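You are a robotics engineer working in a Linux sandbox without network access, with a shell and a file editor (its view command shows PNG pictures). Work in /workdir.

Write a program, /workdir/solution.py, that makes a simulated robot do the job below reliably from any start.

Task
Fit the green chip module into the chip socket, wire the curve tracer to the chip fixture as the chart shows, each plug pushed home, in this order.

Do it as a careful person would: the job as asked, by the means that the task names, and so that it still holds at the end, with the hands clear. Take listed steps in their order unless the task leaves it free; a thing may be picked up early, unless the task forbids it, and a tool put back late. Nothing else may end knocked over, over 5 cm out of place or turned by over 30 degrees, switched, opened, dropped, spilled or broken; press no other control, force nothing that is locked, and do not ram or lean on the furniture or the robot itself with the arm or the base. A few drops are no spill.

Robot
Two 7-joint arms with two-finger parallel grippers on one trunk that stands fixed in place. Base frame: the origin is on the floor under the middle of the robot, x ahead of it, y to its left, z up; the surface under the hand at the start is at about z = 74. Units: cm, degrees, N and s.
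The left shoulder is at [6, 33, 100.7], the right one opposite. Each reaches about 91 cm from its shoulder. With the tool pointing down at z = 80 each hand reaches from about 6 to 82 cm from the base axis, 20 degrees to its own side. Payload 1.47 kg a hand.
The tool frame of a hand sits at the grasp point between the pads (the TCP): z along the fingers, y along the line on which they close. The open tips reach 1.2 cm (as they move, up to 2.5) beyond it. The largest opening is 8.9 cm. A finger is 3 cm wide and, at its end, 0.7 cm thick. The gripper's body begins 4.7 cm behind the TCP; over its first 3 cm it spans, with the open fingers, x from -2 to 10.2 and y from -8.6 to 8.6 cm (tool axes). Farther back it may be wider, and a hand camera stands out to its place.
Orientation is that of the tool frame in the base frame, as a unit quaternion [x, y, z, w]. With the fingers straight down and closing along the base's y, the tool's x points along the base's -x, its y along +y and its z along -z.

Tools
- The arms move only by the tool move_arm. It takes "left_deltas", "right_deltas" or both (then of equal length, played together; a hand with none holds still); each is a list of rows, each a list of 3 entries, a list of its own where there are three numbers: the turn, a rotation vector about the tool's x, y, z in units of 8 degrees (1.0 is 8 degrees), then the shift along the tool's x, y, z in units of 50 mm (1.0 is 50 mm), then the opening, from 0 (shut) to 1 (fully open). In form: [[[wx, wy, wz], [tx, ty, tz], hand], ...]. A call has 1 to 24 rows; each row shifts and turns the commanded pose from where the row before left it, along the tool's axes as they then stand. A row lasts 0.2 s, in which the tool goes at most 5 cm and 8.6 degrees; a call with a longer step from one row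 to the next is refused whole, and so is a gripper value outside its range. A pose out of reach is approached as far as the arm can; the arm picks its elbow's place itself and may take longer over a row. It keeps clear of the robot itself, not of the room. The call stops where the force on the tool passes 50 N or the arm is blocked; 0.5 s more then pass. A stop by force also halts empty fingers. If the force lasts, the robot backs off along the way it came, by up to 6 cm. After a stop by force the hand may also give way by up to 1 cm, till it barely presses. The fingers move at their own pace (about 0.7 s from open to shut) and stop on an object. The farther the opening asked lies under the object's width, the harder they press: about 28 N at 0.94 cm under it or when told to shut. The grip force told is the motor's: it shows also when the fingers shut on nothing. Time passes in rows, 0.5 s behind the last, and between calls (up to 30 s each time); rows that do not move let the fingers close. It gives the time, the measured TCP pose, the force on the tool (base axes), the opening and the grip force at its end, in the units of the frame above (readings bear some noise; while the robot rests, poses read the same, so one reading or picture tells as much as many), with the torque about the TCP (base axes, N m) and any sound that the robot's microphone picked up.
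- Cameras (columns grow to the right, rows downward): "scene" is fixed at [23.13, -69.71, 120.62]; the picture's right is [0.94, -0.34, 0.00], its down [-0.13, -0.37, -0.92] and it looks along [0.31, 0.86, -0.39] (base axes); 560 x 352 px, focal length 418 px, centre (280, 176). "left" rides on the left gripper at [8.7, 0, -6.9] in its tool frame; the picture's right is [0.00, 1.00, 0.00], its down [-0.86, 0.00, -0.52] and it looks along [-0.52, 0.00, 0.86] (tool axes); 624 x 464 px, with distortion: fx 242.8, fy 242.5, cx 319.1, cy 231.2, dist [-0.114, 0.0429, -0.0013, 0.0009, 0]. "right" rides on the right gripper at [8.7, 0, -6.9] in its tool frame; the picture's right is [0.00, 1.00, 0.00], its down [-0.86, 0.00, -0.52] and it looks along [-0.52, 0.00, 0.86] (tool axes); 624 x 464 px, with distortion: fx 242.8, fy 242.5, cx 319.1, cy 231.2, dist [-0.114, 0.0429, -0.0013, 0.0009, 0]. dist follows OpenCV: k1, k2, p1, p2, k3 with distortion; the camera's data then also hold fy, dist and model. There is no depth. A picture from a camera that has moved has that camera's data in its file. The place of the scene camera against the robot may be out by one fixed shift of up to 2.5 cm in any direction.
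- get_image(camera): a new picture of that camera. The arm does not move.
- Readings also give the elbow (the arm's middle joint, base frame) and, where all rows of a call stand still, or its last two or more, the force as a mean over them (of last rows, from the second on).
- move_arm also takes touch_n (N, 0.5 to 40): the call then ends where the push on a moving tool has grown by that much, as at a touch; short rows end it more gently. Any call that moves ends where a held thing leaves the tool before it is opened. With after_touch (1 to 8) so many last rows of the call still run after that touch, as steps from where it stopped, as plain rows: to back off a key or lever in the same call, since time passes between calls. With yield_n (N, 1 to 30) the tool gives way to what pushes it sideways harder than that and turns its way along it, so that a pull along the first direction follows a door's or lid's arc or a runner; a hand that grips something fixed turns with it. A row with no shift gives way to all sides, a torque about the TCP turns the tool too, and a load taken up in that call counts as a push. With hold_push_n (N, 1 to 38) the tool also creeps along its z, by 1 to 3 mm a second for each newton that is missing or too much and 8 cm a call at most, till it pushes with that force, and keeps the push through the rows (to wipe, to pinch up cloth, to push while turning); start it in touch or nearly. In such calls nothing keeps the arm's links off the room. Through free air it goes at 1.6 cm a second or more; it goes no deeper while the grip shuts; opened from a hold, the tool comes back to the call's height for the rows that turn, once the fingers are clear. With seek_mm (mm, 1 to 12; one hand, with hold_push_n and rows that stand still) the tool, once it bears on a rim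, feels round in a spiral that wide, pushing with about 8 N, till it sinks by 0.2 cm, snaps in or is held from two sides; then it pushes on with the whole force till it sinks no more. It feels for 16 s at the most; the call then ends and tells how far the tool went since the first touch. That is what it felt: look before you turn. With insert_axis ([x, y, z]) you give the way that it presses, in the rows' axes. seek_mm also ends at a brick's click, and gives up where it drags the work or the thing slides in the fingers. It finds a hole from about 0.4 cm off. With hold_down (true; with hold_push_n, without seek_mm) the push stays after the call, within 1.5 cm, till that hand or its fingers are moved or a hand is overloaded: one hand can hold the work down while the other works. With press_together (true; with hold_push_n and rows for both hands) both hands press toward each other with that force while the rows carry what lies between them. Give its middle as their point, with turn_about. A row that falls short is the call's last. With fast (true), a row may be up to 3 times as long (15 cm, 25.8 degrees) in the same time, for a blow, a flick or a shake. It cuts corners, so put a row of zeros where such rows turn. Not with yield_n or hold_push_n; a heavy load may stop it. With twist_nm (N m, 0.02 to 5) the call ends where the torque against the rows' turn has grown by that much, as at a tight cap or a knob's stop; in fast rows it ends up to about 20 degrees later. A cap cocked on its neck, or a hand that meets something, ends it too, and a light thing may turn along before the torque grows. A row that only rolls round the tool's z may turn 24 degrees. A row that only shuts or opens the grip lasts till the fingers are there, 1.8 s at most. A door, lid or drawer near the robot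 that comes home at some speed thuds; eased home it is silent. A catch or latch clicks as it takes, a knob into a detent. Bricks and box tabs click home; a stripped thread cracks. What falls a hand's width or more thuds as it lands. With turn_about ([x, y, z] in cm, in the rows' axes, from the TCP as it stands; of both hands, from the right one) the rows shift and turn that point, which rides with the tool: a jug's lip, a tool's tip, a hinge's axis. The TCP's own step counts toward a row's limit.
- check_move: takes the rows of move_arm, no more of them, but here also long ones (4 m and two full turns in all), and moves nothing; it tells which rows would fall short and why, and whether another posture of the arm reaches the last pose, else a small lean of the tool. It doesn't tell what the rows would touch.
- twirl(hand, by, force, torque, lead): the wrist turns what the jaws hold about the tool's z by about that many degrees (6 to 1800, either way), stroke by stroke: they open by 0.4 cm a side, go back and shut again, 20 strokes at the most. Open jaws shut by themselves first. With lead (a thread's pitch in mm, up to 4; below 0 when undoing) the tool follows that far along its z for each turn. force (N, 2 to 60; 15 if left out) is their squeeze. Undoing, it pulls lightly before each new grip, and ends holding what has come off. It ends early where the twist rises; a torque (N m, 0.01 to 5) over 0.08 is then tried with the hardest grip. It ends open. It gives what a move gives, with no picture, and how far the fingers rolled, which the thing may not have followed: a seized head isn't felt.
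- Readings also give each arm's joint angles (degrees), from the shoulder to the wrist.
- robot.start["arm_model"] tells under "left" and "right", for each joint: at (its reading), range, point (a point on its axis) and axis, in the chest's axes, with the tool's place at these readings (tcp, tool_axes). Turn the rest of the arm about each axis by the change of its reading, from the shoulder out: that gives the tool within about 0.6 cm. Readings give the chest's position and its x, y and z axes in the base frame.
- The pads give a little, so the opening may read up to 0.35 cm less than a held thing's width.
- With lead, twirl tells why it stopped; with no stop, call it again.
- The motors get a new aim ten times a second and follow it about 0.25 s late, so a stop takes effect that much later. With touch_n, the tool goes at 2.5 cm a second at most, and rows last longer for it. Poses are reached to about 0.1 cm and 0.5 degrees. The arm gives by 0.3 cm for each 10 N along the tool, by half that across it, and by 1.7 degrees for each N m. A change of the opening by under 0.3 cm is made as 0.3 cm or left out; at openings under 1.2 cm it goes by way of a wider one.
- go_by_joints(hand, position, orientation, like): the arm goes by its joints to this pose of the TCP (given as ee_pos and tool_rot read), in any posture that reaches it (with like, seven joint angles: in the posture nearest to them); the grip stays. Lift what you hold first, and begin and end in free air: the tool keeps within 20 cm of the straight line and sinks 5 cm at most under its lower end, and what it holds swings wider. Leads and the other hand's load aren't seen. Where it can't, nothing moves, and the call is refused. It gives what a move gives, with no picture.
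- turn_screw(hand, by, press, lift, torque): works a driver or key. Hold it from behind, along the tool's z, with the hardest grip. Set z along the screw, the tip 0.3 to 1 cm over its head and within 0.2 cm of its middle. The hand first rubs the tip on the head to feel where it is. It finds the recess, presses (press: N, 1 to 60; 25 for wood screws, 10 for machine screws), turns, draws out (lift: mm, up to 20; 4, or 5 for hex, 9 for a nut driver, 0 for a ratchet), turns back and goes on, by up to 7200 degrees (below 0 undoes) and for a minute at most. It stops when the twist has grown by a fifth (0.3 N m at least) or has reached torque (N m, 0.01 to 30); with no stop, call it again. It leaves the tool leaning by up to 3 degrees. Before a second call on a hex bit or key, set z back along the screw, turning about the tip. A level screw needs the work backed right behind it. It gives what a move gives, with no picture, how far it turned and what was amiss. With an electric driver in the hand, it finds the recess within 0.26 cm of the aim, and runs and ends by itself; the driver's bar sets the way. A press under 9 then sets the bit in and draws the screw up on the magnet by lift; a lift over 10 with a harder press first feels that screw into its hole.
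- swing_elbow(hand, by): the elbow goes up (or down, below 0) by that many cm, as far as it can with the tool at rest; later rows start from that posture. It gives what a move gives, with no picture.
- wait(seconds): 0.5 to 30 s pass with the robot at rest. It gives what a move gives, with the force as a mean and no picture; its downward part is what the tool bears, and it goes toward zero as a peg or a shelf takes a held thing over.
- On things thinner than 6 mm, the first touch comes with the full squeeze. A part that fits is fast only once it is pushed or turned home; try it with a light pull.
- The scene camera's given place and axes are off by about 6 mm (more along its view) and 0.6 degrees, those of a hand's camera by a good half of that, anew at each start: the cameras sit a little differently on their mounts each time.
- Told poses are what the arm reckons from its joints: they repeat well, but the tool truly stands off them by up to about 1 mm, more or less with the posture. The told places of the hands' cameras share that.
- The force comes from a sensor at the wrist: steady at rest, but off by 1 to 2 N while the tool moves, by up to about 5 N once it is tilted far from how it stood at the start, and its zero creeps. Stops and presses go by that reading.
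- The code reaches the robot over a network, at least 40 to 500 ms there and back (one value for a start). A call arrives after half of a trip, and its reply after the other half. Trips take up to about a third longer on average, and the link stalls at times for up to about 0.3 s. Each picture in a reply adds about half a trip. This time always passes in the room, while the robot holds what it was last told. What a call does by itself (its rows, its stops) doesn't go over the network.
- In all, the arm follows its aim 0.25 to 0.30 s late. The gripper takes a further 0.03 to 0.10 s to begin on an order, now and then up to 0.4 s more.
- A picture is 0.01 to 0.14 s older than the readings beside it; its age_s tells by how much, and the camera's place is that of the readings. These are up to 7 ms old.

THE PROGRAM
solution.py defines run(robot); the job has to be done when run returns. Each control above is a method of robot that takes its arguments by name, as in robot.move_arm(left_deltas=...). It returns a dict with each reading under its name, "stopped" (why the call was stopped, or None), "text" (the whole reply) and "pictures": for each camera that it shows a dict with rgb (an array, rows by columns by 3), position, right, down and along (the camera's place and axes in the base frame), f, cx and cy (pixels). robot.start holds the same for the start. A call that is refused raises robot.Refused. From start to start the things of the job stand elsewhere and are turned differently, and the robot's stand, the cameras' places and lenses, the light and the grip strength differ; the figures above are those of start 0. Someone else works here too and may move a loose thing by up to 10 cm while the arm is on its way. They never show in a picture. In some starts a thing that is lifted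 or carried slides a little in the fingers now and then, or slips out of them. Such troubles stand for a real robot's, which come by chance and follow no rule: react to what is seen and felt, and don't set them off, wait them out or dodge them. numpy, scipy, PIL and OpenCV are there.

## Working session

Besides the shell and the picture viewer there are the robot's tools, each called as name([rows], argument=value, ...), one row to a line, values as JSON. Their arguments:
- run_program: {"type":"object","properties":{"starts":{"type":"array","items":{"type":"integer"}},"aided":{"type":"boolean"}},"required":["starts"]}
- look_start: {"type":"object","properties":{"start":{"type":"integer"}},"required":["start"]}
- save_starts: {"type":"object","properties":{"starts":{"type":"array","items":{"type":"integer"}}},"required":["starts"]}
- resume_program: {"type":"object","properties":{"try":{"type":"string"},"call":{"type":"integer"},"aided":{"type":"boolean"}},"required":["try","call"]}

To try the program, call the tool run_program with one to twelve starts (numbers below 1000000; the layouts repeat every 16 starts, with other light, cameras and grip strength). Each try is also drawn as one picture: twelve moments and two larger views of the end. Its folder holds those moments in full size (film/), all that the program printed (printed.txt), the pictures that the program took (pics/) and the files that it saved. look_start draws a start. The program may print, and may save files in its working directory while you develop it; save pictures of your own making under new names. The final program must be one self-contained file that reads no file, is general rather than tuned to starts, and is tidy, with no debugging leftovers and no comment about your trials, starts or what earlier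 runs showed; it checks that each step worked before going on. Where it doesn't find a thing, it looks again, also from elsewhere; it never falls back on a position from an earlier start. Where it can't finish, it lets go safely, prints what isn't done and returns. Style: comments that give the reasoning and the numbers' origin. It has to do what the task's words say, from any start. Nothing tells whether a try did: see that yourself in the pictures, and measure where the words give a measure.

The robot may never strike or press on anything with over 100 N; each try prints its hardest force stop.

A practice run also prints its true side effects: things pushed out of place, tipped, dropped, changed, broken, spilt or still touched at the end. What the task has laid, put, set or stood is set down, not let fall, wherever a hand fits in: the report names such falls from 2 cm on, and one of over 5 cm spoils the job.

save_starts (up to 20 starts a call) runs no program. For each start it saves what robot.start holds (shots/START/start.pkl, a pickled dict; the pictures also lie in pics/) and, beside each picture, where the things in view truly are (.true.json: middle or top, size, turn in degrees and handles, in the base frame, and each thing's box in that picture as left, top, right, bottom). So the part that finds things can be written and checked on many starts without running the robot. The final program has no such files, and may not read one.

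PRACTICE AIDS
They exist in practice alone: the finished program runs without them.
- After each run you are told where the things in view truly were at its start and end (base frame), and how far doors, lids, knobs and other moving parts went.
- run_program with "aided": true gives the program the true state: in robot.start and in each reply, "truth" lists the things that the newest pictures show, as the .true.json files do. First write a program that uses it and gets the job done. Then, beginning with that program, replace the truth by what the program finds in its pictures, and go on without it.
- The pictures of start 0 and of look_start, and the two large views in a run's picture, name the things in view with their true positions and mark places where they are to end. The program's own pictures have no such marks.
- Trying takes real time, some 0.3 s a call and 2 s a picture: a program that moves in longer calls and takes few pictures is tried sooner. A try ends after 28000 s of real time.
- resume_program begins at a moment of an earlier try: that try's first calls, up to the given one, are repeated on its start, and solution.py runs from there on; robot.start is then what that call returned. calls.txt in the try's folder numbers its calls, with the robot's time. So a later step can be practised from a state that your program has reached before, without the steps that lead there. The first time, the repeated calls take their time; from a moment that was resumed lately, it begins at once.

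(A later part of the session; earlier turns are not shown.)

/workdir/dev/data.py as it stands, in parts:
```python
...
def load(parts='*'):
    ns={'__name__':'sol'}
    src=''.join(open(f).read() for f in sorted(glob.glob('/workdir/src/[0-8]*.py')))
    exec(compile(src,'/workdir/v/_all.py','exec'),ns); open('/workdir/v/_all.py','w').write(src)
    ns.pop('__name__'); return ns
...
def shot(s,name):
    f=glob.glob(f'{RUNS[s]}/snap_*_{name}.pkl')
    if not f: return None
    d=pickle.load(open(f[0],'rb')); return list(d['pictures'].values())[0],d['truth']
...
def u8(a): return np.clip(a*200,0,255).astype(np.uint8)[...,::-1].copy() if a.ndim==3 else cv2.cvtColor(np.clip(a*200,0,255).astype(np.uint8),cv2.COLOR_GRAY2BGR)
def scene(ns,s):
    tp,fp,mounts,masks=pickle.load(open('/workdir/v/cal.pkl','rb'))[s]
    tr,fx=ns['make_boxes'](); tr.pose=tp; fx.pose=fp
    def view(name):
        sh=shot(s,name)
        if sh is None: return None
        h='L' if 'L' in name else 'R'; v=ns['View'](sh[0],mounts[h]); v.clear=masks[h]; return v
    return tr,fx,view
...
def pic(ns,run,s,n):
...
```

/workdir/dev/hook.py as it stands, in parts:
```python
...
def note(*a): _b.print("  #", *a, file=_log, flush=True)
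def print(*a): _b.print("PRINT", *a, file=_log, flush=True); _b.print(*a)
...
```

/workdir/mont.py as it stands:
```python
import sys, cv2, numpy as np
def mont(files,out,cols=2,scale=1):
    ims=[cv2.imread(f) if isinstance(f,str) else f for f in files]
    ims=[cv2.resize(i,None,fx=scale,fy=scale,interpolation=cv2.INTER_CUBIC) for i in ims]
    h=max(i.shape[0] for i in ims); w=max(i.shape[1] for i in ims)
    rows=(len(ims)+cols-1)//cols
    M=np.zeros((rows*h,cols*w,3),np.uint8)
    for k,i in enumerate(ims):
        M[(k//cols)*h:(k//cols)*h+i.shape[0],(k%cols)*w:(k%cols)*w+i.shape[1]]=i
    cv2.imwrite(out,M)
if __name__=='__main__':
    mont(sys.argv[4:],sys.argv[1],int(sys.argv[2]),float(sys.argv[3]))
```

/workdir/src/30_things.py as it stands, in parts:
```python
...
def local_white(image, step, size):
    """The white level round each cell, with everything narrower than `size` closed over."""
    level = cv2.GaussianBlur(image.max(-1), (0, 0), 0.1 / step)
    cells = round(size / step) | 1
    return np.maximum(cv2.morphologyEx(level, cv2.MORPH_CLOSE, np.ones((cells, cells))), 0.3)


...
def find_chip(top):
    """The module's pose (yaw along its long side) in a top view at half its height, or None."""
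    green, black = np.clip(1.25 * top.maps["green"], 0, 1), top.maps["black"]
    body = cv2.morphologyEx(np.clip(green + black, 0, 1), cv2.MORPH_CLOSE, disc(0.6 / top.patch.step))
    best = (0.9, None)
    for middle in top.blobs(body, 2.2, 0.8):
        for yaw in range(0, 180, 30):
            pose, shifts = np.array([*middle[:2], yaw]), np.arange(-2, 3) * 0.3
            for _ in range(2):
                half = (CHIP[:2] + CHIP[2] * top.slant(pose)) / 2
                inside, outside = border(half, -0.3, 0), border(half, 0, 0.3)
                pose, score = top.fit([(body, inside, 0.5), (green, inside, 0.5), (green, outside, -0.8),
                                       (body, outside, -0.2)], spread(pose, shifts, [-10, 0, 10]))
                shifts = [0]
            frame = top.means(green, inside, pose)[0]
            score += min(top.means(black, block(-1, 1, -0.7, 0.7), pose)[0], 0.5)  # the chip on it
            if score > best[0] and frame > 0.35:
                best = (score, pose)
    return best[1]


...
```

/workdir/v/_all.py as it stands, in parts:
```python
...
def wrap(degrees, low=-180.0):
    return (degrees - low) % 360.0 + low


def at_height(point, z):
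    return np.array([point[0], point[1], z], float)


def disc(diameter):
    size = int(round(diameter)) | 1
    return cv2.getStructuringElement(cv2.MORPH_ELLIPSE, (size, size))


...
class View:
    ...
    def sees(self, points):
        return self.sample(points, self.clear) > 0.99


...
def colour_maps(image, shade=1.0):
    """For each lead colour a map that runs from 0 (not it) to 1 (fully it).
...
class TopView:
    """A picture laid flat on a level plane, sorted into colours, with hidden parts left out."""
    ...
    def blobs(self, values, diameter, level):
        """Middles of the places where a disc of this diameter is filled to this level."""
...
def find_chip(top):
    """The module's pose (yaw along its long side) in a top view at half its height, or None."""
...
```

run_program(starts=[3,14,10,2], aided=true)

```text
start 3: the program crashed; ended at 61 s after 43 calls; force stops 0; side effects: none; picture: runs/012_start3/film.png
truly, at the start (base frame, cm): green chip module middle [60.3, -32.2, 74.9], turned 6.0 degrees; chip socket top [62.0, -14.6, 82.3], turned -92.0 degrees; blue test lead middle [38.1, 6.7, 74.2]; blue test plug middle [37.0, 33.7, 74.6], turned 3.0 degrees; blue test plug middle [39.0, -20.3, 74.6], turned -178.0 degrees; red test lead middle [50.9, 7.2, 74.3]; red test plug middle [47.9, 33.5, 74.6], turned -5.0 degrees; red test plug middle [53.0, -19.2, 74.6], turned 179.0 degrees; green test lead middle [49.8, -10.1, 74.3]; green test plug middle [45.5, 15.8, 74.6], turned -7.0 degrees; green test plug middle [54.3, -36.5, 74.6], turned -170.0 degrees; black test lead middle [50.3, -1.9, 74.2]; black test plug middle [51.7, 25.1, 74.6], turned -174.0 degrees; black test plug middle [48.5, -28.8, 74.6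], turned 4.0 degrees; yellow test lead middle [60.0, -14.0, 74.2]; yellow test plug middle [56.5, 12.9, 74.6], turned 52.0 degrees
truly, at the end (base frame, cm): green chip module middle [60.3, -32.2, 74.9], turned 6.0 degrees; chip socket top [62.0, -14.6, 82.3], turned -92.0 degrees; blue test lead middle [38.1, 6.7, 74.2]; blue test plug middle [37.0, 33.7, 74.6], turned 3.0 degrees; blue test plug middle [39.0, -20.3, 74.6], turned -178.0 degrees; red test lead middle [50.9, 7.2, 74.3]; red test plug middle [47.9, 33.5, 74.6], turned -5.0 degrees; red test plug middle [53.0, -19.2, 74.6], turned 179.0 degrees; green test lead middle [49.8, -10.1, 74.3]; green test plug middle [45.5, 15.8, 74.6], turned -7.0 degrees; green test plug middle [54.3, -36.5, 74.6], turned -170.0 degrees; black test lead middle [50.3, -1.9, 74.2]; black test plug middle [51.7, 25.1, 74.6], turned -174.0 degrees; black test plug middle [48.5, -28.8, 74.6], turned 4.0 degrees; yellow test lead middle [60.0, -14.0, 74.2]; yellow test plug middle [56.5, 12.9, 74.6], turned 52.0 degrees
Chart: red to jack 2, yellow to jack 3, green to jack 8, blue to jack 6, black to jack 5
Traceback (most recent call last):
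  File "solution.py", line 1220, in run
    try: (globals().get("experiment") or _real_run)(_Proxy(robot))
         ~~~~~~~~~~~~~~~~~~~~~~~~~~~~~~~~~~~~~~~~~~^^^^^^^^^^^^^^^
  File "solution.py", line 1226, in experiment
    job.fit_chip()
    ~~~~~~~~~~~~^^
  File "solution.py", line 936, in fit_chip
    raise Stuck("the chip module was not found")
<run_path>.Stuck: the chip module was not found

start 14: the program ran to its end; ended at 113 s after 86 calls; force stops 1, the hardest at 57 N; side effects: w fixture was pushed out of place; w fixture is still touched; picture: runs/012_start14/film.png
truly, at the start (base frame, cm): green chip module middle [36.3, -11.9, 74.9], turned -76.0 degrees; chip socket top [61.9, 4.3, 82.3], turned -89.0 degrees; blue test lead middle [42.0, 31.1, 74.3]; blue test plug middle [46.8, 57.6, 74.6], turned -9.0 degrees; blue test plug middle [37.4, 4.5, 74.6], turned 169.0 degrees; red test lead middle [42.0, 11.1, 74.2]; red test plug middle [40.6, 38.0, 74.6], turned 12.0 degrees; red test plug middle [41.1, -15.9, 74.6], turned 178.0 degrees; green test lead middle [51.5, 8.1, 74.2]; green test plug middle [47.9, 34.9, 74.6], turned -174.0 degrees; green test plug middle [55.1, -18.7, 74.6], turned 10.0 degrees; black test lead middle [47.4, 21.3, 74.2]; black test plug middle [46.8, 48.4, 74.6], turned 171.0 degrees; black test plug middle [47.9, -5.7, 74.6], turned 55.0 degrees; yellow test lead middle [61.6, 11.2, 74.2]; yellow test plug middle [57.1, 37.9, 74.6], turned 10.0 degrees
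truly, at the end (base frame, cm): green chip module middle [47.4, -5.1, 83.2], turned 58.0 degrees; chip socket top [47.4, -5.1, 82.3], turned -122.0 degrees; blue test lead middle [42.0, 31.1, 74.3]; blue test plug middle [46.9, 57.6, 74.6], turned -6.0 degrees; blue test plug middle [37.4, 4.4, 74.6], turned 170.0 degrees; red test lead middle [38.7, 9.2, 74.4]; red test plug middle [39.5, 36.2, 74.6], turned 5.0 degrees; red test plug middle [36.7, -17.8, 74.6], turned -177.0 degrees; green test lead middle [41.6, 1.0, 74.2]; green test plug middle [47.5, 27.1, 74.6], turned 166.0 degrees; green test plug middle [44.9, -22.4, 74.6], turned 57.0 degrees; black test lead middle [44.5, 21.4, 74.2]; black test plug middle [46.8, 48.2, 74.6], turned 154.0 degrees; black test plug middle [38.2, -4.8, 74.6], turned -17.0 degrees; yellow test lead middle [49.8, 0.9, 74.3]; yellow test plug middle [58.7, 26.3, 74.6], turned 162.0 degrees
Chart: red to jack 2, yellow to jack 3, green to jack 8, blue to jack 6, black to jack 5

start 10: the program ran to its end; ended at 126 s after 87 calls; force stops 0; side effects: none; picture: runs/012_start10/film.png
truly, at the start (base frame, cm): green chip module middle [58.7, -25.3, 74.9], turned -64.0 degrees; chip socket top [68.0, -2.0, 82.2], turned -87.0 degrees; blue test lead middle [43.0, 11.8, 74.2]; blue test plug middle [43.7, 38.8, 74.6], turned -1.0 degrees; blue test plug middle [42.1, -15.3, 74.6], turned 178.0 degrees; red test lead middle [46.5, 22.5, 74.2]; red test plug middle [47.4, 49.6, 74.6], turned 178.0 degrees; red test plug middle [45.9, -4.5, 74.6], turned -1.0 degrees; green test lead middle [48.4, 10.2, 74.2]; green test plug middle [50.6, 37.1, 74.6], turned 175.0 degrees; green test plug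 middle [46.4, -16.8, 74.6], turned -2.0 degrees; black test lead middle [61.1, 2.2, 74.2]; black test plug middle [55.2, 27.8, 74.6], turned 2.0 degrees; black test plug middle [65.9, -24.1, 74.6], turned -169.0 degrees; yellow test lead middle [57.3, 18.9, 74.3]; yellow test plug middle [56.9, 45.7, 74.6], turned -178.0 degrees
truly, at the end (base frame, cm): green chip module middle [68.0, -2.0, 83.1], turned 93.0 degrees; chip socket top [68.0, -2.0, 82.2], turned -87.0 degrees; blue test lead middle [43.0, 11.8, 74.2]; blue test plug middle [43.7, 38.8, 74.6], turned -1.0 degrees; blue test plug middle [42.1, -15.3, 74.6], turned 178.0 degrees; red test lead middle [46.5, 22.5, 74.2]; red test plug middle [47.4, 49.6, 74.6], turned 178.0 degrees; red test plug middle [45.9, -4.5, 74.6], turned -1.0 degrees; green test lead middle [48.4, 10.2, 74.2]; green test plug middle [50.5, 37.1, 74.6], turned 13.0 degrees; green test plug middle [45.6, -16.7, 74.6], turned 169.0 degrees; black test lead middle [49.5, -13.3, 74.2]; black test plug middle [54.2, 13.4, 74.6], turned -2.0 degrees; yellow test lead middle [55.2, 18.8, 74.3]; yellow test plug middle [56.8, 45.7, 74.6], turned 179.0 degrees; yellow test plug middle [50.1, -7.7, 74.6], turned -13.0 degrees
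Chart: red to jack 2, yellow to jack 3, green to jack 8, blue to jack 6, black to jack 5

start 2: the program ran to its end; ended at 111 s after 85 calls; force stops 0; side effects: none; picture: runs/012_start2/film.png
truly, at the start (base frame, cm): green chip module middle [44.1, -26.9, 74.9], turned 145.0 degrees; chip socket top [63.9, -2.2, 82.2], turned -90.0 degrees; blue test lead middle [46.3, 24.0, 74.2]; blue test plug middle [47.1, 51.0, 74.6], turned -5.0 degrees; blue test plug middle [43.8, -2.9, 74.6], turned 175.0 degrees; red test lead middle [39.1, 14.1, 74.2]; red test plug middle [36.0, 41.0, 74.6], turned -174.0 degrees; red test plug middle [42.4, -12.8, 74.6], turned 7.0 degrees; green test lead middle [45.1, 11.6, 74.3]; green test plug middle [45.3, 37.9, 74.6], turned -17.0 degrees; green test plug middle [45.7, -15.3, 74.6], turned 179.0 degrees; black test lead middle [51.3, 10.5, 74.2]; black test plug middle [51.8, 37.5, 74.6], turned 172.0 degrees; black test plug middle [50.7, -16.5, 74.6], turned 39.0 degrees; yellow test lead middle [58.8, 3.1, 74.2]; yellow test plug middle [56.9, 30.1, 74.6], turned 47.0 degrees
truly, at the end (base frame, cm): green chip module middle [63.9, -2.2, 83.1], turned -90.0 degrees; chip socket top [63.9, -2.2, 82.2], turned -90.0 degrees; blue test lead middle [46.3, 24.0, 74.2]; blue test plug middle [47.1, 51.0, 74.6], turned -5.0 degrees; blue test plug middle [43.8, -2.9, 74.6], turned 175.0 degrees; red test lead middle [39.1, 14.1, 74.2]; red test plug middle [35.9, 40.9, 74.6], turned 9.0 degrees; red test plug middle [41.1, -12.8, 74.6], turned 176.0 degrees; green test lead middle [45.1, 11.5, 74.3]; green test plug middle [45.3, 37.9, 74.6], turned -16.0 degrees; green test plug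 middle [42.1, -14.7, 74.6], turned 156.0 degrees; black test lead middle [50.1, 10.7, 74.2]; black test plug middle [51.8, 37.5, 74.6], turned 47.0 degrees; black test plug middle [43.3, -15.2, 74.6], turned 54.0 degrees; yellow test lead middle [46.4, -12.5, 74.2]; yellow test plug middle [53.7, 13.5, 74.6], turned -15.0 degrees
Chart: red to jack 2, yellow to jack 3, green to jack 8, blue to jack 6, black to jack 5
```

```bash
cd /workdir; W=420 ./lg 012 14 | sed -n '30,200p' | grep -vE "^[0-9]+ .*(take|seat_chip)" | cut -c1-420; head -20 v/top.txt
```

```text
26 PIC 12 right hover/fit_chip/experiment
  # chip [ 36.17 -11.84  14.5 ] socket [  3.82  -0.03 -74.  ]
  # took [ 36.17 -11.84  77.28] ((194.5), 0, 0) short -0.02 width 2.60
  # chip touch [-0.01 -0.01  0.06]
  # chip pressed [0.13 0.15 1.07] [-8.8 -6.  26.7]
42 [61/72] R travel/chip_seated/fit_chip/experiment 2  [61.76, 4.23, 92.81] F [-0.5, -0.2, -0.2] w 0.0 j7 -143.6  
43 PIC 13 right chip_seated/fit_chip/experiment
  # chip seated? 0.8212759 [-0.2  -0.03 -0.5 ]
44 [63/75] R travel/lookout/experiment 4  [47.46, -4.18, 99.56] F [-0.3, -0.2, 0.7] w 0.0 j7 -143.6  
45 PIC 14 right lookout/experiment
  # dict_keys(['stopped', 'text', 'right hand would fall short', 'truth', 'pictures']) right hand would fall short: row 3, 4, 5 (row 3: the arm is stretched; short by 7.8 cm and 0.0 degrees; no clear posture reaches the last pose from here)
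  # dict_keys(['stopped', 'text', 'every row is in reach', 'truth', 'pictures']) every row is in reach
46 PIC 15 right lookout/search/experiment
  # yellow [  7.19 -19.58 -74.  ]
47 [67/80] R travel/hover/pick_plug/experiment 11  [65.92, -15.01, 86.97] F [0.1, -0.3, 0.5] w 2.2 j7 -86.8  
48 PIC 16 right hover/pick_plug/experiment
  # yellow wide [ 65.87 -15.16 283.  ] near [([ 65.8 , -15.33, 279.  ])]
  # grasp {'cost': (0.0), 'position': ([ 65.7 , -14.73,  76.65]), 'angles': ((279.0), 0, 0), 'opening': 2.2, 'square': True, 'along': 0.0}
  # took [ 65.7  -14.73  76.65] ((279.0), 0, 0) short 0.04 width 1.20
53 [74/92] L travel/experiment 9  [41.73, 21.69, 90.06] F [-0.1, 0.0, -0.3] w 0.0 j7 -156.9  
54 PIC 17 left experiment
55 [74/95] R experiment 1  [65.66, -14.65, 77.23] F [-0.2, 1.3, -0.8] w 1.2 j7 -82.2  
56 [76/99] R experiment 1 {'touch_n': 14} [63.2, -14.46, 77.31] F [3.2, 5.0, -2.3] w 1.2 j7 -81.3  
  # [  4.54 -18.8    3.31] [ 3.2  5.  -2.3] True
57 [78/104] R experiment 1 {'touch_n': 14} [60.78, -14.48, 77.28] F [4.7, 6.3, -2.7] w 1.2 j7 -80.4  
  # [  2.12 -18.76   3.28] [ 4.7  6.3 -2.7] True
58 [79/110] R experiment 1 {'touch_n': 14} [58.42, -14.46, 77.32] F [5.3, 7.4, -3.1] w 1.2 j7 -80.5  
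  # [ -0.24 -18.67   3.32] [ 5.3  7.4 -3.1] True
59 PIC 18 left experiment
60 [81/117] R experiment 1 {'touch_n': 14} [55.9, -14.43, 77.39] F [5.9, 9.4, -3.9] w 1.2 j7 -79.5  
  # [ -2.75 -18.58   3.39] [ 5.9  9.4 -3.9] True
61 [83/124] R experiment 1 {'touch_n': 14} [53.45, -14.3, 77.44] F [7.2, 12.6, -4.5] w 1.2 j7 -78.4  
  # [ -5.2  -18.38   3.44] [ 7.2 12.6 -4.5] True
62 [84/131] R experiment 1 {'touch_n': 14} [50.89, -14.66, 77.48] F [5.3, 9.8, -3.8] w 1.2 j7 -77.4  
  # [ -7.77 -18.67   3.48] [ 5.3  9.8 -3.8] True
63 PIC 19 left experiment
64 [86/139] R experiment 1 {'touch_n': 14} [48.53, -14.83, 77.54] F [6.5, 7.6, -3.6] w 1.2 j7 -75.9  
  # [-10.13 -18.78   3.54] [ 6.5  7.6 -3.6] True
65 [88/147] R experiment 1 {'touch_n': 14} [46.07, -14.96, 77.53] F [7.4, 7.3, -3.6] w 1.2 j7 -74.5  
  # [-12.6  -18.84   3.53] [ 7.4  7.3 -3.6] True
66 [90/155] R experiment 1 {'touch_n': 14} [43.69, -15.12, 77.56] F [8.0, 7.1, -3.6] w 1.2 j7 -73.1  
  # [-14.98 -18.94   3.56] [ 8.   7.1 -3.6] True
67 PIC 20 left experiment
68 [91/167] R experiment 1 {'touch_n': 14} [41.27, -15.13, 77.75] F [8.5, 6.9, -1.2] w 1.2 j7 -71.3  
  # [-17.4  -18.88   3.75] [ 8.5  6.9 -1.2] True
69 [93/178] R experiment 1 {'touch_n': 14} [38.86, -15.28, 77.73] F [9.4, 6.5, -2.8] w 1.2 j7 -69.7  
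  # [-19.81 -18.97   3.73] [ 9.4  6.5 -2.8] True
70 [94/189] R experiment 1 {'touch_n': 14} [38.74, -17.6, 77.73] F [6.9, 9.1, -2.5] w 1.2 j7 -73.8  
  # [-19.99 -21.28   3.73] [ 6.9  9.1 -2.5] True
71 PIC 21 left experiment
72 [96/202] R experiment 1 {'touch_n': 14} [38.73, -20.13, 77.67] F [6.1, 9.8, -4.4] w 1.2 j7 -77.8  
  # [-20.07 -23.81   3.67] [ 6.1  9.8 -4.4] True
73 [98/213] R experiment 1 {'touch_n': 14} [38.77, -22.62, 77.67] F [5.7, 10.1, -4.2] w 1.2 j7 -81.7  
  # [-20.1  -26.3    3.67] [ 5.7 10.1 -4.2] True
74 PIC 22 left experiment
75 [99/218] R experiment 1  [38.76, -22.7, 77.13] F [4.5, 8.2, -1.4] w 1.2 j7 -82.0  
76 [101/224] R grip/experiment 1  [38.94, -22.51, 77.2] F [-0.3, -0.2, 0.4] w 2.2 j7 -82.0  
77 [103/225] L travel/lookout/experiment 3  [41.66, 22.9, 95.0] F [0.2, 0.0, -0.4] w 0.0 j7 -165.6  
78 [106/228] R travel/lookout/experiment 15  [47.25, -9.27, 98.96] F [-0.2, -0.1, 0.2] w 2.2 j7 -150.3  
79 PIC 23 right lookout/experiment
80 [109/230] L travel/lookout/experiment 9  [49.21, 41.54, 99.56] F [-0.1, -0.2, -0.4] w 0.0 j7 -158.8  
81 PIC 24 left lookout/experiment
82 PIC 25 right experiment
83 [113/238] R travel/experiment 12  [43.47, -5.78, 84.56] F [-1.8, 0.1, 3.9] w 1.99 j7 -13.6 STOP stops so far: 1, the hardest at 57 N | stopped in row 12 (right hand): the force on the tool passed its limit at 57 N (the readings are from after the stop); the commanded pose is now the m
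84 PIC 26 right experiment
  PID USER      PR  NI    VIRT    RES    SHR S  %CPU  %MEM     TIME+ COMMAND
   15 root      20   0       0      0      0 I   5.0   0.0   0:00.38 rcu_preem+
    1 root      10 -10   65792  13752   9996 S   0.0   0.3   0:19.62 process_a+
    2 root      20   0       0      0      0 S   0.0   0.0   0:00.00 kthreadd
    3 root      20   0       0      0      0 S   0.0   0.0   0:00.00 pool_work+
    4 root       0 -20       0      0      0 I   0.0   0.0   0:00.00 kworker/R+
    5 root       0 -20       0      0      0 I   0.0   0.0   0:00.00 kworker/R+
--
  PID USER      PR  NI    VIRT    RES    SHR S  %CPU  %MEM     TIME+ COMMAND
  439 root      20   0   22896  17168   5556 S   0.3   0.4   0:15.07 python3.13
    1 root      10 -10   65100  13132   9996 S   0.2   0.3   0:19.66 process_a+
 1276 root      20   0       0      0      0 I   0.2   0.0   0:11.79 kdamond.0
    2 root      20   0       0      0      0 S   0.0   0.0   0:00.00 kthreadd
    3 root      20   0       0      0      0 S   0.0   0.0   0:00.00 pool_work+
    4 root       0 -20       0      0      0 I   0.0   0.0   0:00.00 kworker/R+
--
  PID USER      PR  NI    VIRT    RES    SHR S  %CPU  %MEM     TIME+ COMMAND
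  439 root      20   0   22896  17168   5556 S   0.3   0.4   0:15.14 python3.13
 1276 root      20   0       0      0      0 I   0.2   0.0   0:11.84 kdamond.0
    1 root      10 -10   65100  13132   9996 S   0.1   0.3   0:19.69 process_a+
```

```bash
cd /workdir; ./lg 012 3 | grep PIC | tr '\n' ';'; ./lg 012 14 | grep PIC | tail -9 | tr '\n' ';'; ./lg 012 10 | grep "  #" | tail -16
```

```text
5 PIC 1 left locate/get_bearings/experiment;8 PIC 2 left locate/get_bearings/experiment;10 PIC 3 left locate/get_bearings/experiment;12 PIC 4 left locate/get_bearings/experiment;13 PIC 5 right locate/get_bearings/experiment;15 PIC 6 right locate/get_bearings/experiment;17 PIC 7 right locate/get_bearings/experiment;19 PIC 8 right locate/get_bearings/experiment;21 PIC 9 right get_bearings/experiment;23 PIC 10 right chip_seated/fit_chip/experiment;25 PIC 11 right lookout/search/fit_chip/experiment;28 PIC 12 right lookout/search/fit_chip/experiment;31 PIC 13 right lookout/search/fit_chip/experiment;34 PIC 14 left lookout/search/fit_chip/experiment;36 PIC 15 right lookout/search/fit_chip/experiment;38 PIC 16 right lookout/search/fit_chip/experiment;41 PIC 17 left lookout/search/fit_chip/experiment;43 PIC 18 left lookout/search/fit_chip/experiment;59 PIC 18 left experiment;63 PIC 19 left experiment;67 PIC 20 left experiment;71 PIC 21 left experiment;74 PIC 22 left experiment;79 PIC 23 right lookout/experiment;81 PIC 24 left lookout/experiment;82 PIC 25 right experiment;84 PIC 26 right experiment;  # grasp {'cost': (0.0), 'position': ([ 65.7 , -23.4 ,  76.65]), 'angles': ((282.5), 0, 0), 'opening': 2.2, 'square': True, 'along': 0.0}
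  # took [ 65.7  -23.4   76.65] ((282.5), 0, 0) short 0.06 width 1.23
  # [ -1.95 -21.12   3.28] [ 0.2 -0.3  0. ] True
  # [ -4.47 -21.17   3.3 ] [ 0.1  0.  -0.4] True
  # [ -6.95 -21.13   3.29] [ 0.3  0.2 -0.1] True
  # [ -9.45 -21.16   3.29] [0.1 0.  0.2] True
  # [-11.91 -21.13   3.26] [0.  0.2 0. ] True
  # [-14.43 -21.18   3.31] [ 0.2 -0.2  0.1] True
  # [-16.96 -21.15   3.3 ] [ 0.2  0.  -0.3] True
  # [-19.39 -21.14   3.27] [0.4 0.  0.1] True
  # [-19.46 -23.68   3.28] [ 0.1  0.1 -0.3] True
  # [-19.41 -26.15   3.27] [ 0.  -0.2 -0.1] True
  # [-19.42 -28.7    3.26] [0.  0.  0.2] True
  # [-19.41 -31.15   3.24] [ 0.2  0.  -0.2] True
  # [-19.4  -33.67   3.24] [ 0.2 -0.6 -0.6] True
  # [-19.42 -36.17   3.27] [ 0.1 -0.2 -0.3] True
```

```bash
cd /workdir; ./pv 12 14 16 17 19 21; cp v/p.png v/q.png; ./pv 12 3 11 12 15 16
```

```text
(no output)
```

View /workdir/v/q.png

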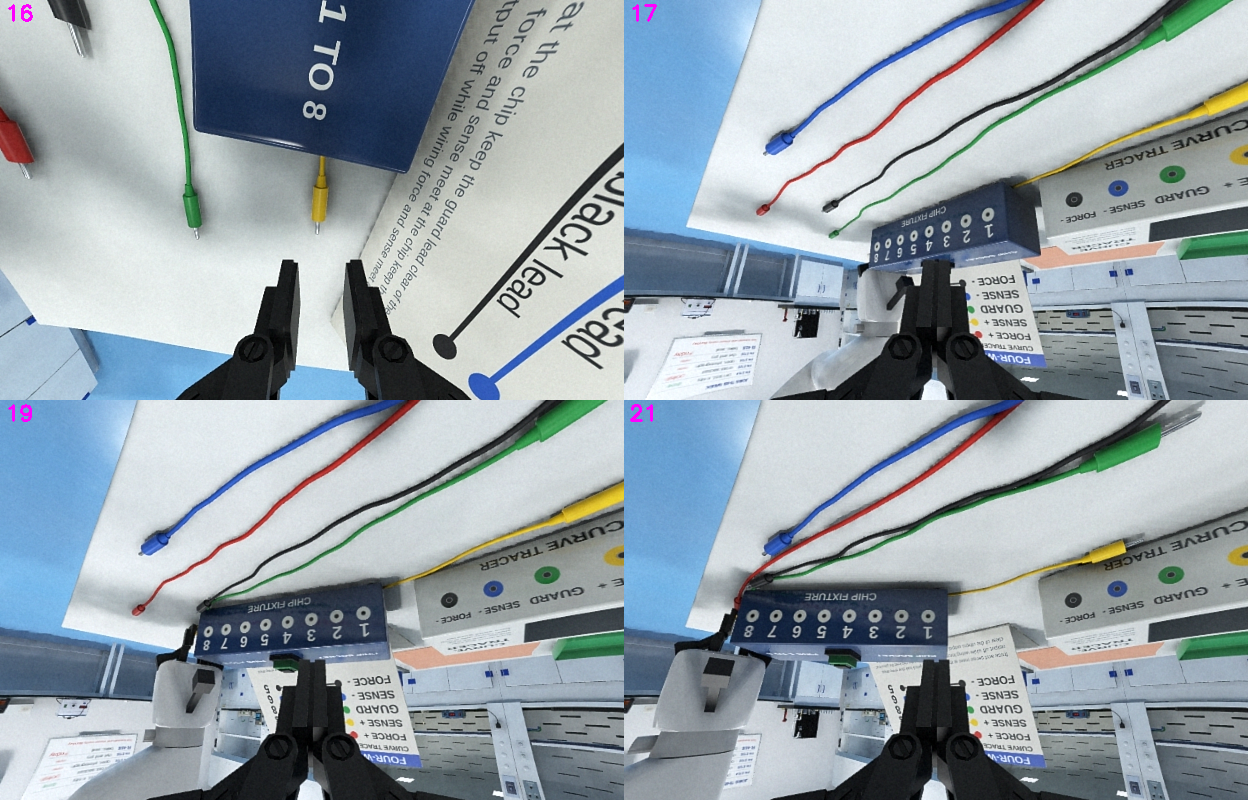

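View /workdir/v/p.png

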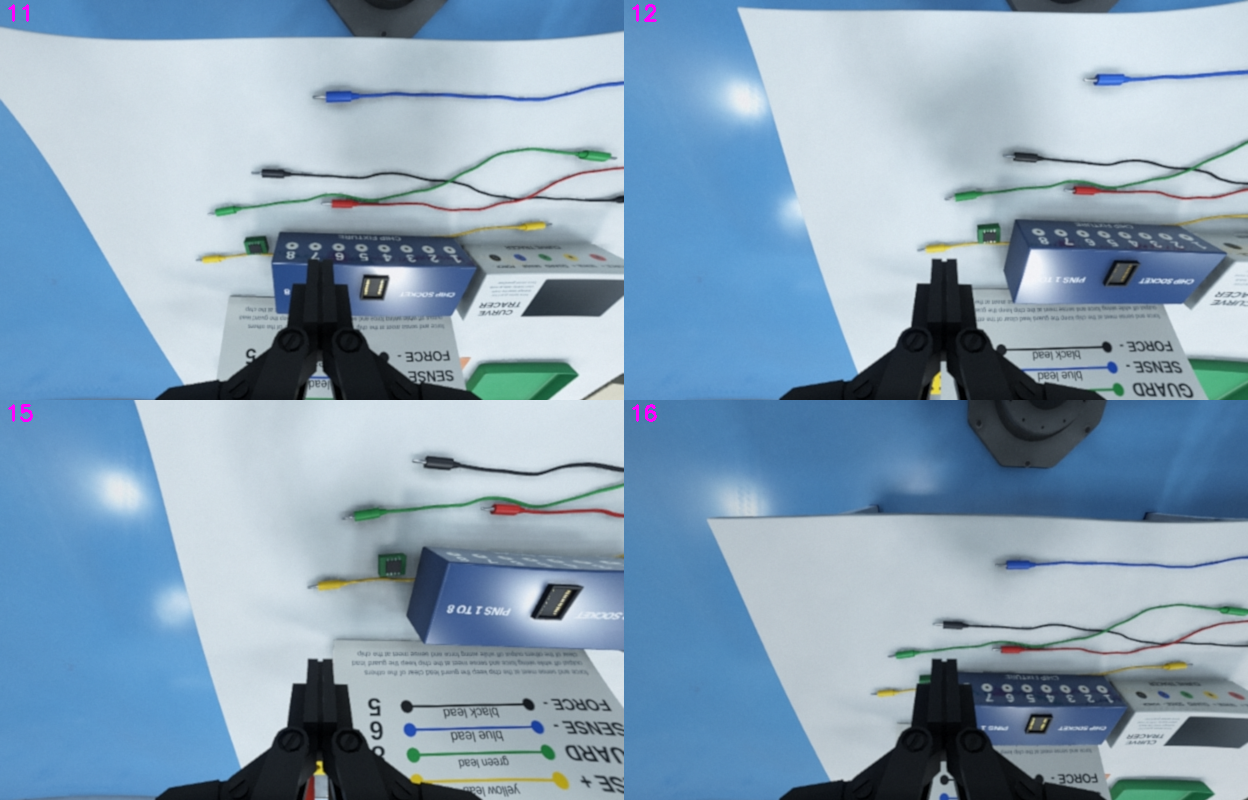

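```bash
cd /workdir/dev; cat > t_chip3.py <<'E'
from data import *
ns=load(); globals().update(ns)
ims=[]
for n in (11,12,15):
    v,B=pic(ns,12,3,n)
    top=TopView(v,B,np.array([60.3,-32.2,74.8]),(12,12))
    green, black = np.clip(1.25 * top.maps["green"], 0, 1), top.maps["black"]
    body = cv2.morphologyEx(np.clip(green + black, 0, 1), cv2.MORPH_CLOSE, disc(0.6 / top.patch.step))
    print(top.blobs(body,2.2,0.8), find_chip(top))
    ims.append(cv2.resize(np.hstack([u8(top.image),u8(green),u8(black),u8(body)]),None,fx=2.5,fy=2.5))
    print(top.image[60,40:80:2].round(2).T)
cv2.imwrite('/workdir/v/a.png',np.vstack(ims))
E
python3 t_chip3.py
```

```text
[array([ 59.92, -31.66,  74.8 ])] None
[[0.65 0.51 0.3  0.15 0.11 0.12 0.19 0.27 0.28 0.23 0.2  0.22 0.23 0.24 0.23 0.23 0.22 0.25 0.37 0.55]
 [0.7  0.57 0.39 0.27 0.26 0.29 0.37 0.45 0.44 0.33 0.26 0.25 0.25 0.25 0.24 0.24 0.25 0.29 0.42 0.59]
 [0.71 0.57 0.36 0.22 0.18 0.2  0.27 0.35 0.36 0.29 0.24 0.26 0.27 0.27 0.26 0.26 0.25 0.27 0.36 0.51]]
[array([ 59.88, -32.37,  74.8 ])] None
[[0.67 0.55 0.32 0.16 0.13 0.14 0.22 0.34 0.42 0.35 0.26 0.28 0.3  0.3  0.31 0.29 0.29 0.37 0.54 0.67]
 [0.71 0.61 0.42 0.3  0.29 0.31 0.4  0.51 0.55 0.44 0.31 0.3  0.31 0.31 0.31 0.3  0.31 0.4  0.56 0.67]
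 [0.72 0.6  0.38 0.23 0.2  0.21 0.29 0.4  0.46 0.39 0.29 0.31 0.33 0.33 0.33 0.32 0.32 0.37 0.47 0.52]]
[] None
[[0.46 0.43 0.4  0.25 0.15 0.17 0.23 0.26 0.19 0.19 0.21 0.21 0.21 0.2  0.21 0.23 0.39 0.43 0.32 0.31]
 [0.51 0.48 0.44 0.33 0.28 0.31 0.36 0.35 0.24 0.21 0.21 0.22 0.22 0.22 0.22 0.26 0.44 0.51 0.4  0.32]
 [0.53 0.5  0.45 0.31 0.21 0.23 0.3  0.32 0.23 0.22 0.23 0.23 0.23 0.23 0.24 0.27 0.43 0.47 0.35 0.25]]
```

View /workdir/v/a.png

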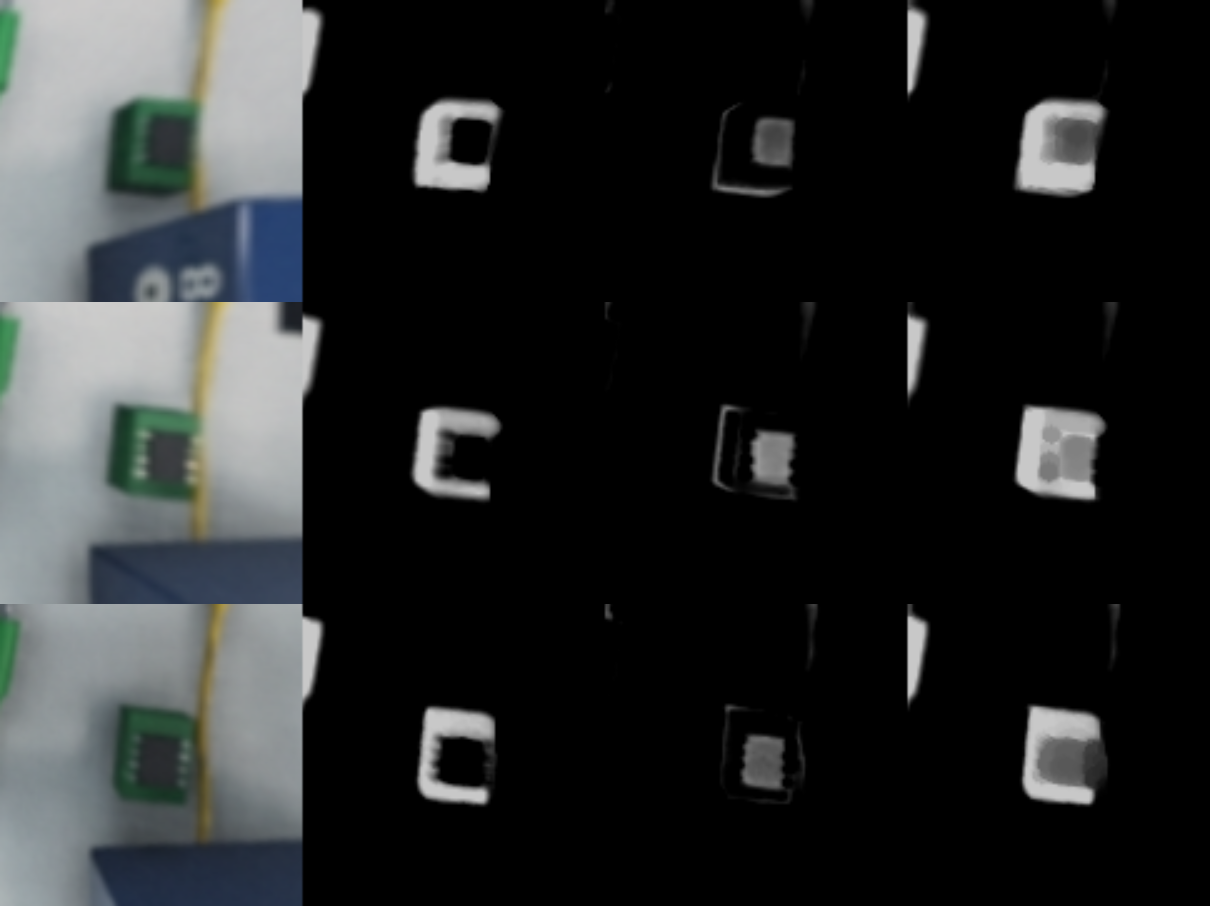

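```bash
cd /workdir; python3 - <<'E'
s=open('src/30_things.py').read()
s=s.replace('''    green, black = np.clip(1.25 * top.maps["green"], 0, 1), top.maps["black"]
    body = cv2.morphologyEx(np.clip(green + black, 0, 1), cv2.MORPH_CLOSE, disc(0.6 / top.patch.step))
    best = (0.9, None)
''','''    maps = colour_maps(top.image, local_white(top.image, top.patch.step, 6.0))
    green, black = np.clip(1.25 * maps["green"], 0, 1) * top.seen, maps["black"] * top.seen
    body = cv2.morphologyEx(np.clip(green + black, 0, 1), cv2.MORPH_CLOSE, disc(0.6 / top.patch.step))
    best = (0.85, None)
''')
s=s.replace('''            if score > best[0] and frame > 0.35:''','''            note("chip candidate %.2f %.2f" % (score, frame), pose)
            if score > best[0] and frame > 0.35:''')
open('src/30_things.py','w').write(s)
E
cd dev; cat > t_chip.py <<'E'
from data import *
ns=load(); globals().update(ns)
C=[]; ns['note']=lambda *a:C.append((float(a[0].split()[2]),float(a[0].split()[3]),a[1]))
def test(tag,v,B,t,near):
    C.clear()
    top=TopView(v,B,at_height(t,74.8),(28,28),0.06) if near else TopView(v,B,at_height(v.origin+[8,0,0],74.8),(48,64))
    vis=v.sees(at_height(t,74.8)[None,None])[0,0]
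    p=find_chip(top)
    good=[c for c in C if np.hypot(*(c[2][:2]-t[:2]))<1.5]; bad=[c for c in C if np.hypot(*(c[2][:2]-t[:2]))>=1.5]
    g=max(good,key=lambda c:c[0]) if good else None; b=max(bad,key=lambda c:c[0]) if bad else None
    print(tag,'vis',int(vis),'miss' if p is None else (np.r_[p[:2]-t[:2],wrap(2*(p[2]-t[2]-90))/2]).round(2),'good',g and g[:2],'bad',b and b[:2])
for n in (11,12,15):
    v,B=pic(ns,12,3,n); test(f'3/{n}',v,B,np.array([60.3,-32.2,6.]),False)
for s in range(16,32):
    tr,fx,view=scene(ns,s)
    for name in ('lookR','chipfar','chip'):
        v=view(name)
        if v is None: continue
        T=[t for t in shot(s,name)[1] if 'chip module' in t['name']]
        if not T: continue
        t=T[0]; test(f'{s}/{name}',v,(tr,fx),np.r_[t['centre'][:2],[x for k,x in t.items() if 'turn' in k or 'yaw' in k][0]],name=='chip')
E
python3 t_chip.py
```

```text
3/11 vis 1 [ 0.38 -0.16 -0.5 ] good (0.9, 0.35) bad None
3/12 vis 1 [0.24 0.01 0.5 ] good (0.94, 0.39) bad None
3/15 vis 1 [ 0.15  0.02 -2.  ] good (1.07, 0.49) bad None
16/lookR vis 1 [ 0.25 -0.03  3.5 ] good (0.96, 0.39) bad (0.71, 0.35)
16/chipfar vis 1 [ 0.22  0.01 -1.5 ] good (1.04, 0.46) bad None
16/chip vis 1 [ 0.16  0.12 -0.5 ] good (1.18, 0.68) bad (0.44, 0.0)
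17/lookR vis 1 [ 0.02 -0.07 -3.  ] good (1.01, 0.43) bad None
17/chipfar vis 1 [ 0.09 -0.01 -1.  ] good (0.99, 0.39) bad None
17/chip vis 1 [ 0.   -0.09 -0.5 ] good (1.14, 0.62) bad (0.67, 0.0)
18/lookR vis 1 miss good (0.91, 0.3) bad None
18/chipfar vis 1 [ 0.14 -0.14  0.5 ] good (0.94, 0.36) bad None
18/chip vis 1 [-0.08 -0.02  0.5 ] good (1.13, 0.56) bad (0.73, 0.0)
19/lookR vis 1 [ 0.15 -0.19 -1.  ] good (0.92, 0.39) bad None
19/chipfar vis 1 [-0.03 -0.06 -1.5 ] good (1.13, 0.6) bad None
19/chip vis 1 [-0.12 -0.14  0.5 ] good (0.95, 0.39) bad (0.73, 0.0)
20/lookR vis 1 [ 0.76 -0.13  0.  ] good (0.89, 0.39) bad None
20/chipfar vis 1 [ 0.37 -0.04 -2.  ] good (1.05, 0.51) bad None
20/chip vis 1 [ 0.15 -0.28  0.  ] good (1.11, 0.55) bad (0.71, 0.0)
21/lookR vis 1 [ 0.04  0.09 -2.5 ] good (1.03, 0.52) bad None
21/chipfar vis 1 [0.02 0.1  0.  ] good (1.03, 0.41) bad None
21/chip vis 1 [0.09 0.04 0.5 ] good (1.12, 0.56) bad (0.66, 0.0)
22/lookR vis 1 [ 0.15 -0.08 -1.5 ] good (1.0, 0.43) bad None
22/chipfar vis 1 [0.07 0.06 0.5 ] good (1.08, 0.52) bad None
22/chip vis 1 [ 0.02 -0.02  0.5 ] good (1.11, 0.57) bad (0.78, 0.0)
23/lookR vis 1 [ 0.24 -0.31 -1.  ] good (0.97, 0.45) bad None
23/chipfar vis 1 [ 0.18 -0.14  0.  ] good (1.01, 0.5) bad None
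23/chip vis 1 [-0.07 -0.19 -0.5 ] good (1.13, 0.59) bad (0.48, 0.0)
24/lookR vis 1 [ 0.16 -0.16 -1.  ] good (1.07, 0.5) bad None
24/chipfar vis 1 [ 0.14 -0.17  0.  ] good (1.1, 0.53) bad None
24/chip vis 1 [ 0.19 -0.02  0.  ] good (1.18, 0.7) bad (0.82, 0.0)
25/lookR vis 1 [ 0.04 -0.21 -2.  ] good (1.04, 0.48) bad None
25/chipfar vis 1 [-0.02 -0.12 -0.5 ] good (1.0, 0.41) bad None
25/chip vis 1 [ 0.01 -0.06  0.  ] good (1.11, 0.54) bad (0.67, 0.0)
26/lookR vis 1 [ 0.14 -0.04  0.  ] good (1.08, 0.51) bad None
26/chipfar vis 1 [0.1  0.02 0.  ] good (1.07, 0.48) bad None
26/chip vis 1 [ 0.1   0.07 -0.5 ] good (1.15, 0.59) bad (0.26, 0.0)
27/lookR vis 1 [0.54 0.16 1.  ] good (1.04, 0.46) bad None
27/chipfar vis 1 [0.51 0.09 0.  ] good (0.94, 0.36) bad None
27/chip vis 1 [ 0.27 -0.17  0.5 ] good (1.12, 0.55) bad (0.76, 0.0)
28/lookR vis 1 [ 0.21 -0.06 -4.  ] good (0.95, 0.33) bad (0.76, 0.27)
28/chipfar vis 1 [0.04 0.04 0.5 ] good (1.12, 0.62) bad (0.78, 0.28)
28/chip vis 1 [ 0.01 -0.01 -0.5 ] good (1.08, 0.5) bad (0.8, 0.0)
29/lookR vis 1 [ 0.18  0.08 -1.  ] good (0.98, 0.42) bad None
29/chipfar vis 1 [ 0.13  0.16 -0.5 ] good (1.14, 0.65) bad None
29/chip vis 1 [-0.05  0.03  0.  ] good (1.01, 0.42) bad (0.71, 0.0)
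30/lookR vis 1 miss good (0.83, 0.27) bad None
30/chipfar vis 0 miss good None bad None
30/chip vis 1 [-0.01  0.07  0.5 ] good (1.13, 0.58) bad (0.81, 0.0)
31/lookR vis 1 [ 0.45 -0.03  2.  ] good (1.02, 0.43) bad None
31/chipfar vis 1 [ 0.43 -0.02  0.5 ] good (1.01, 0.41) bad None
31/chip vis 1 [ 0.   -0.13  0.  ] good (1.13, 0.58) bad (0.6, 0.0)
```

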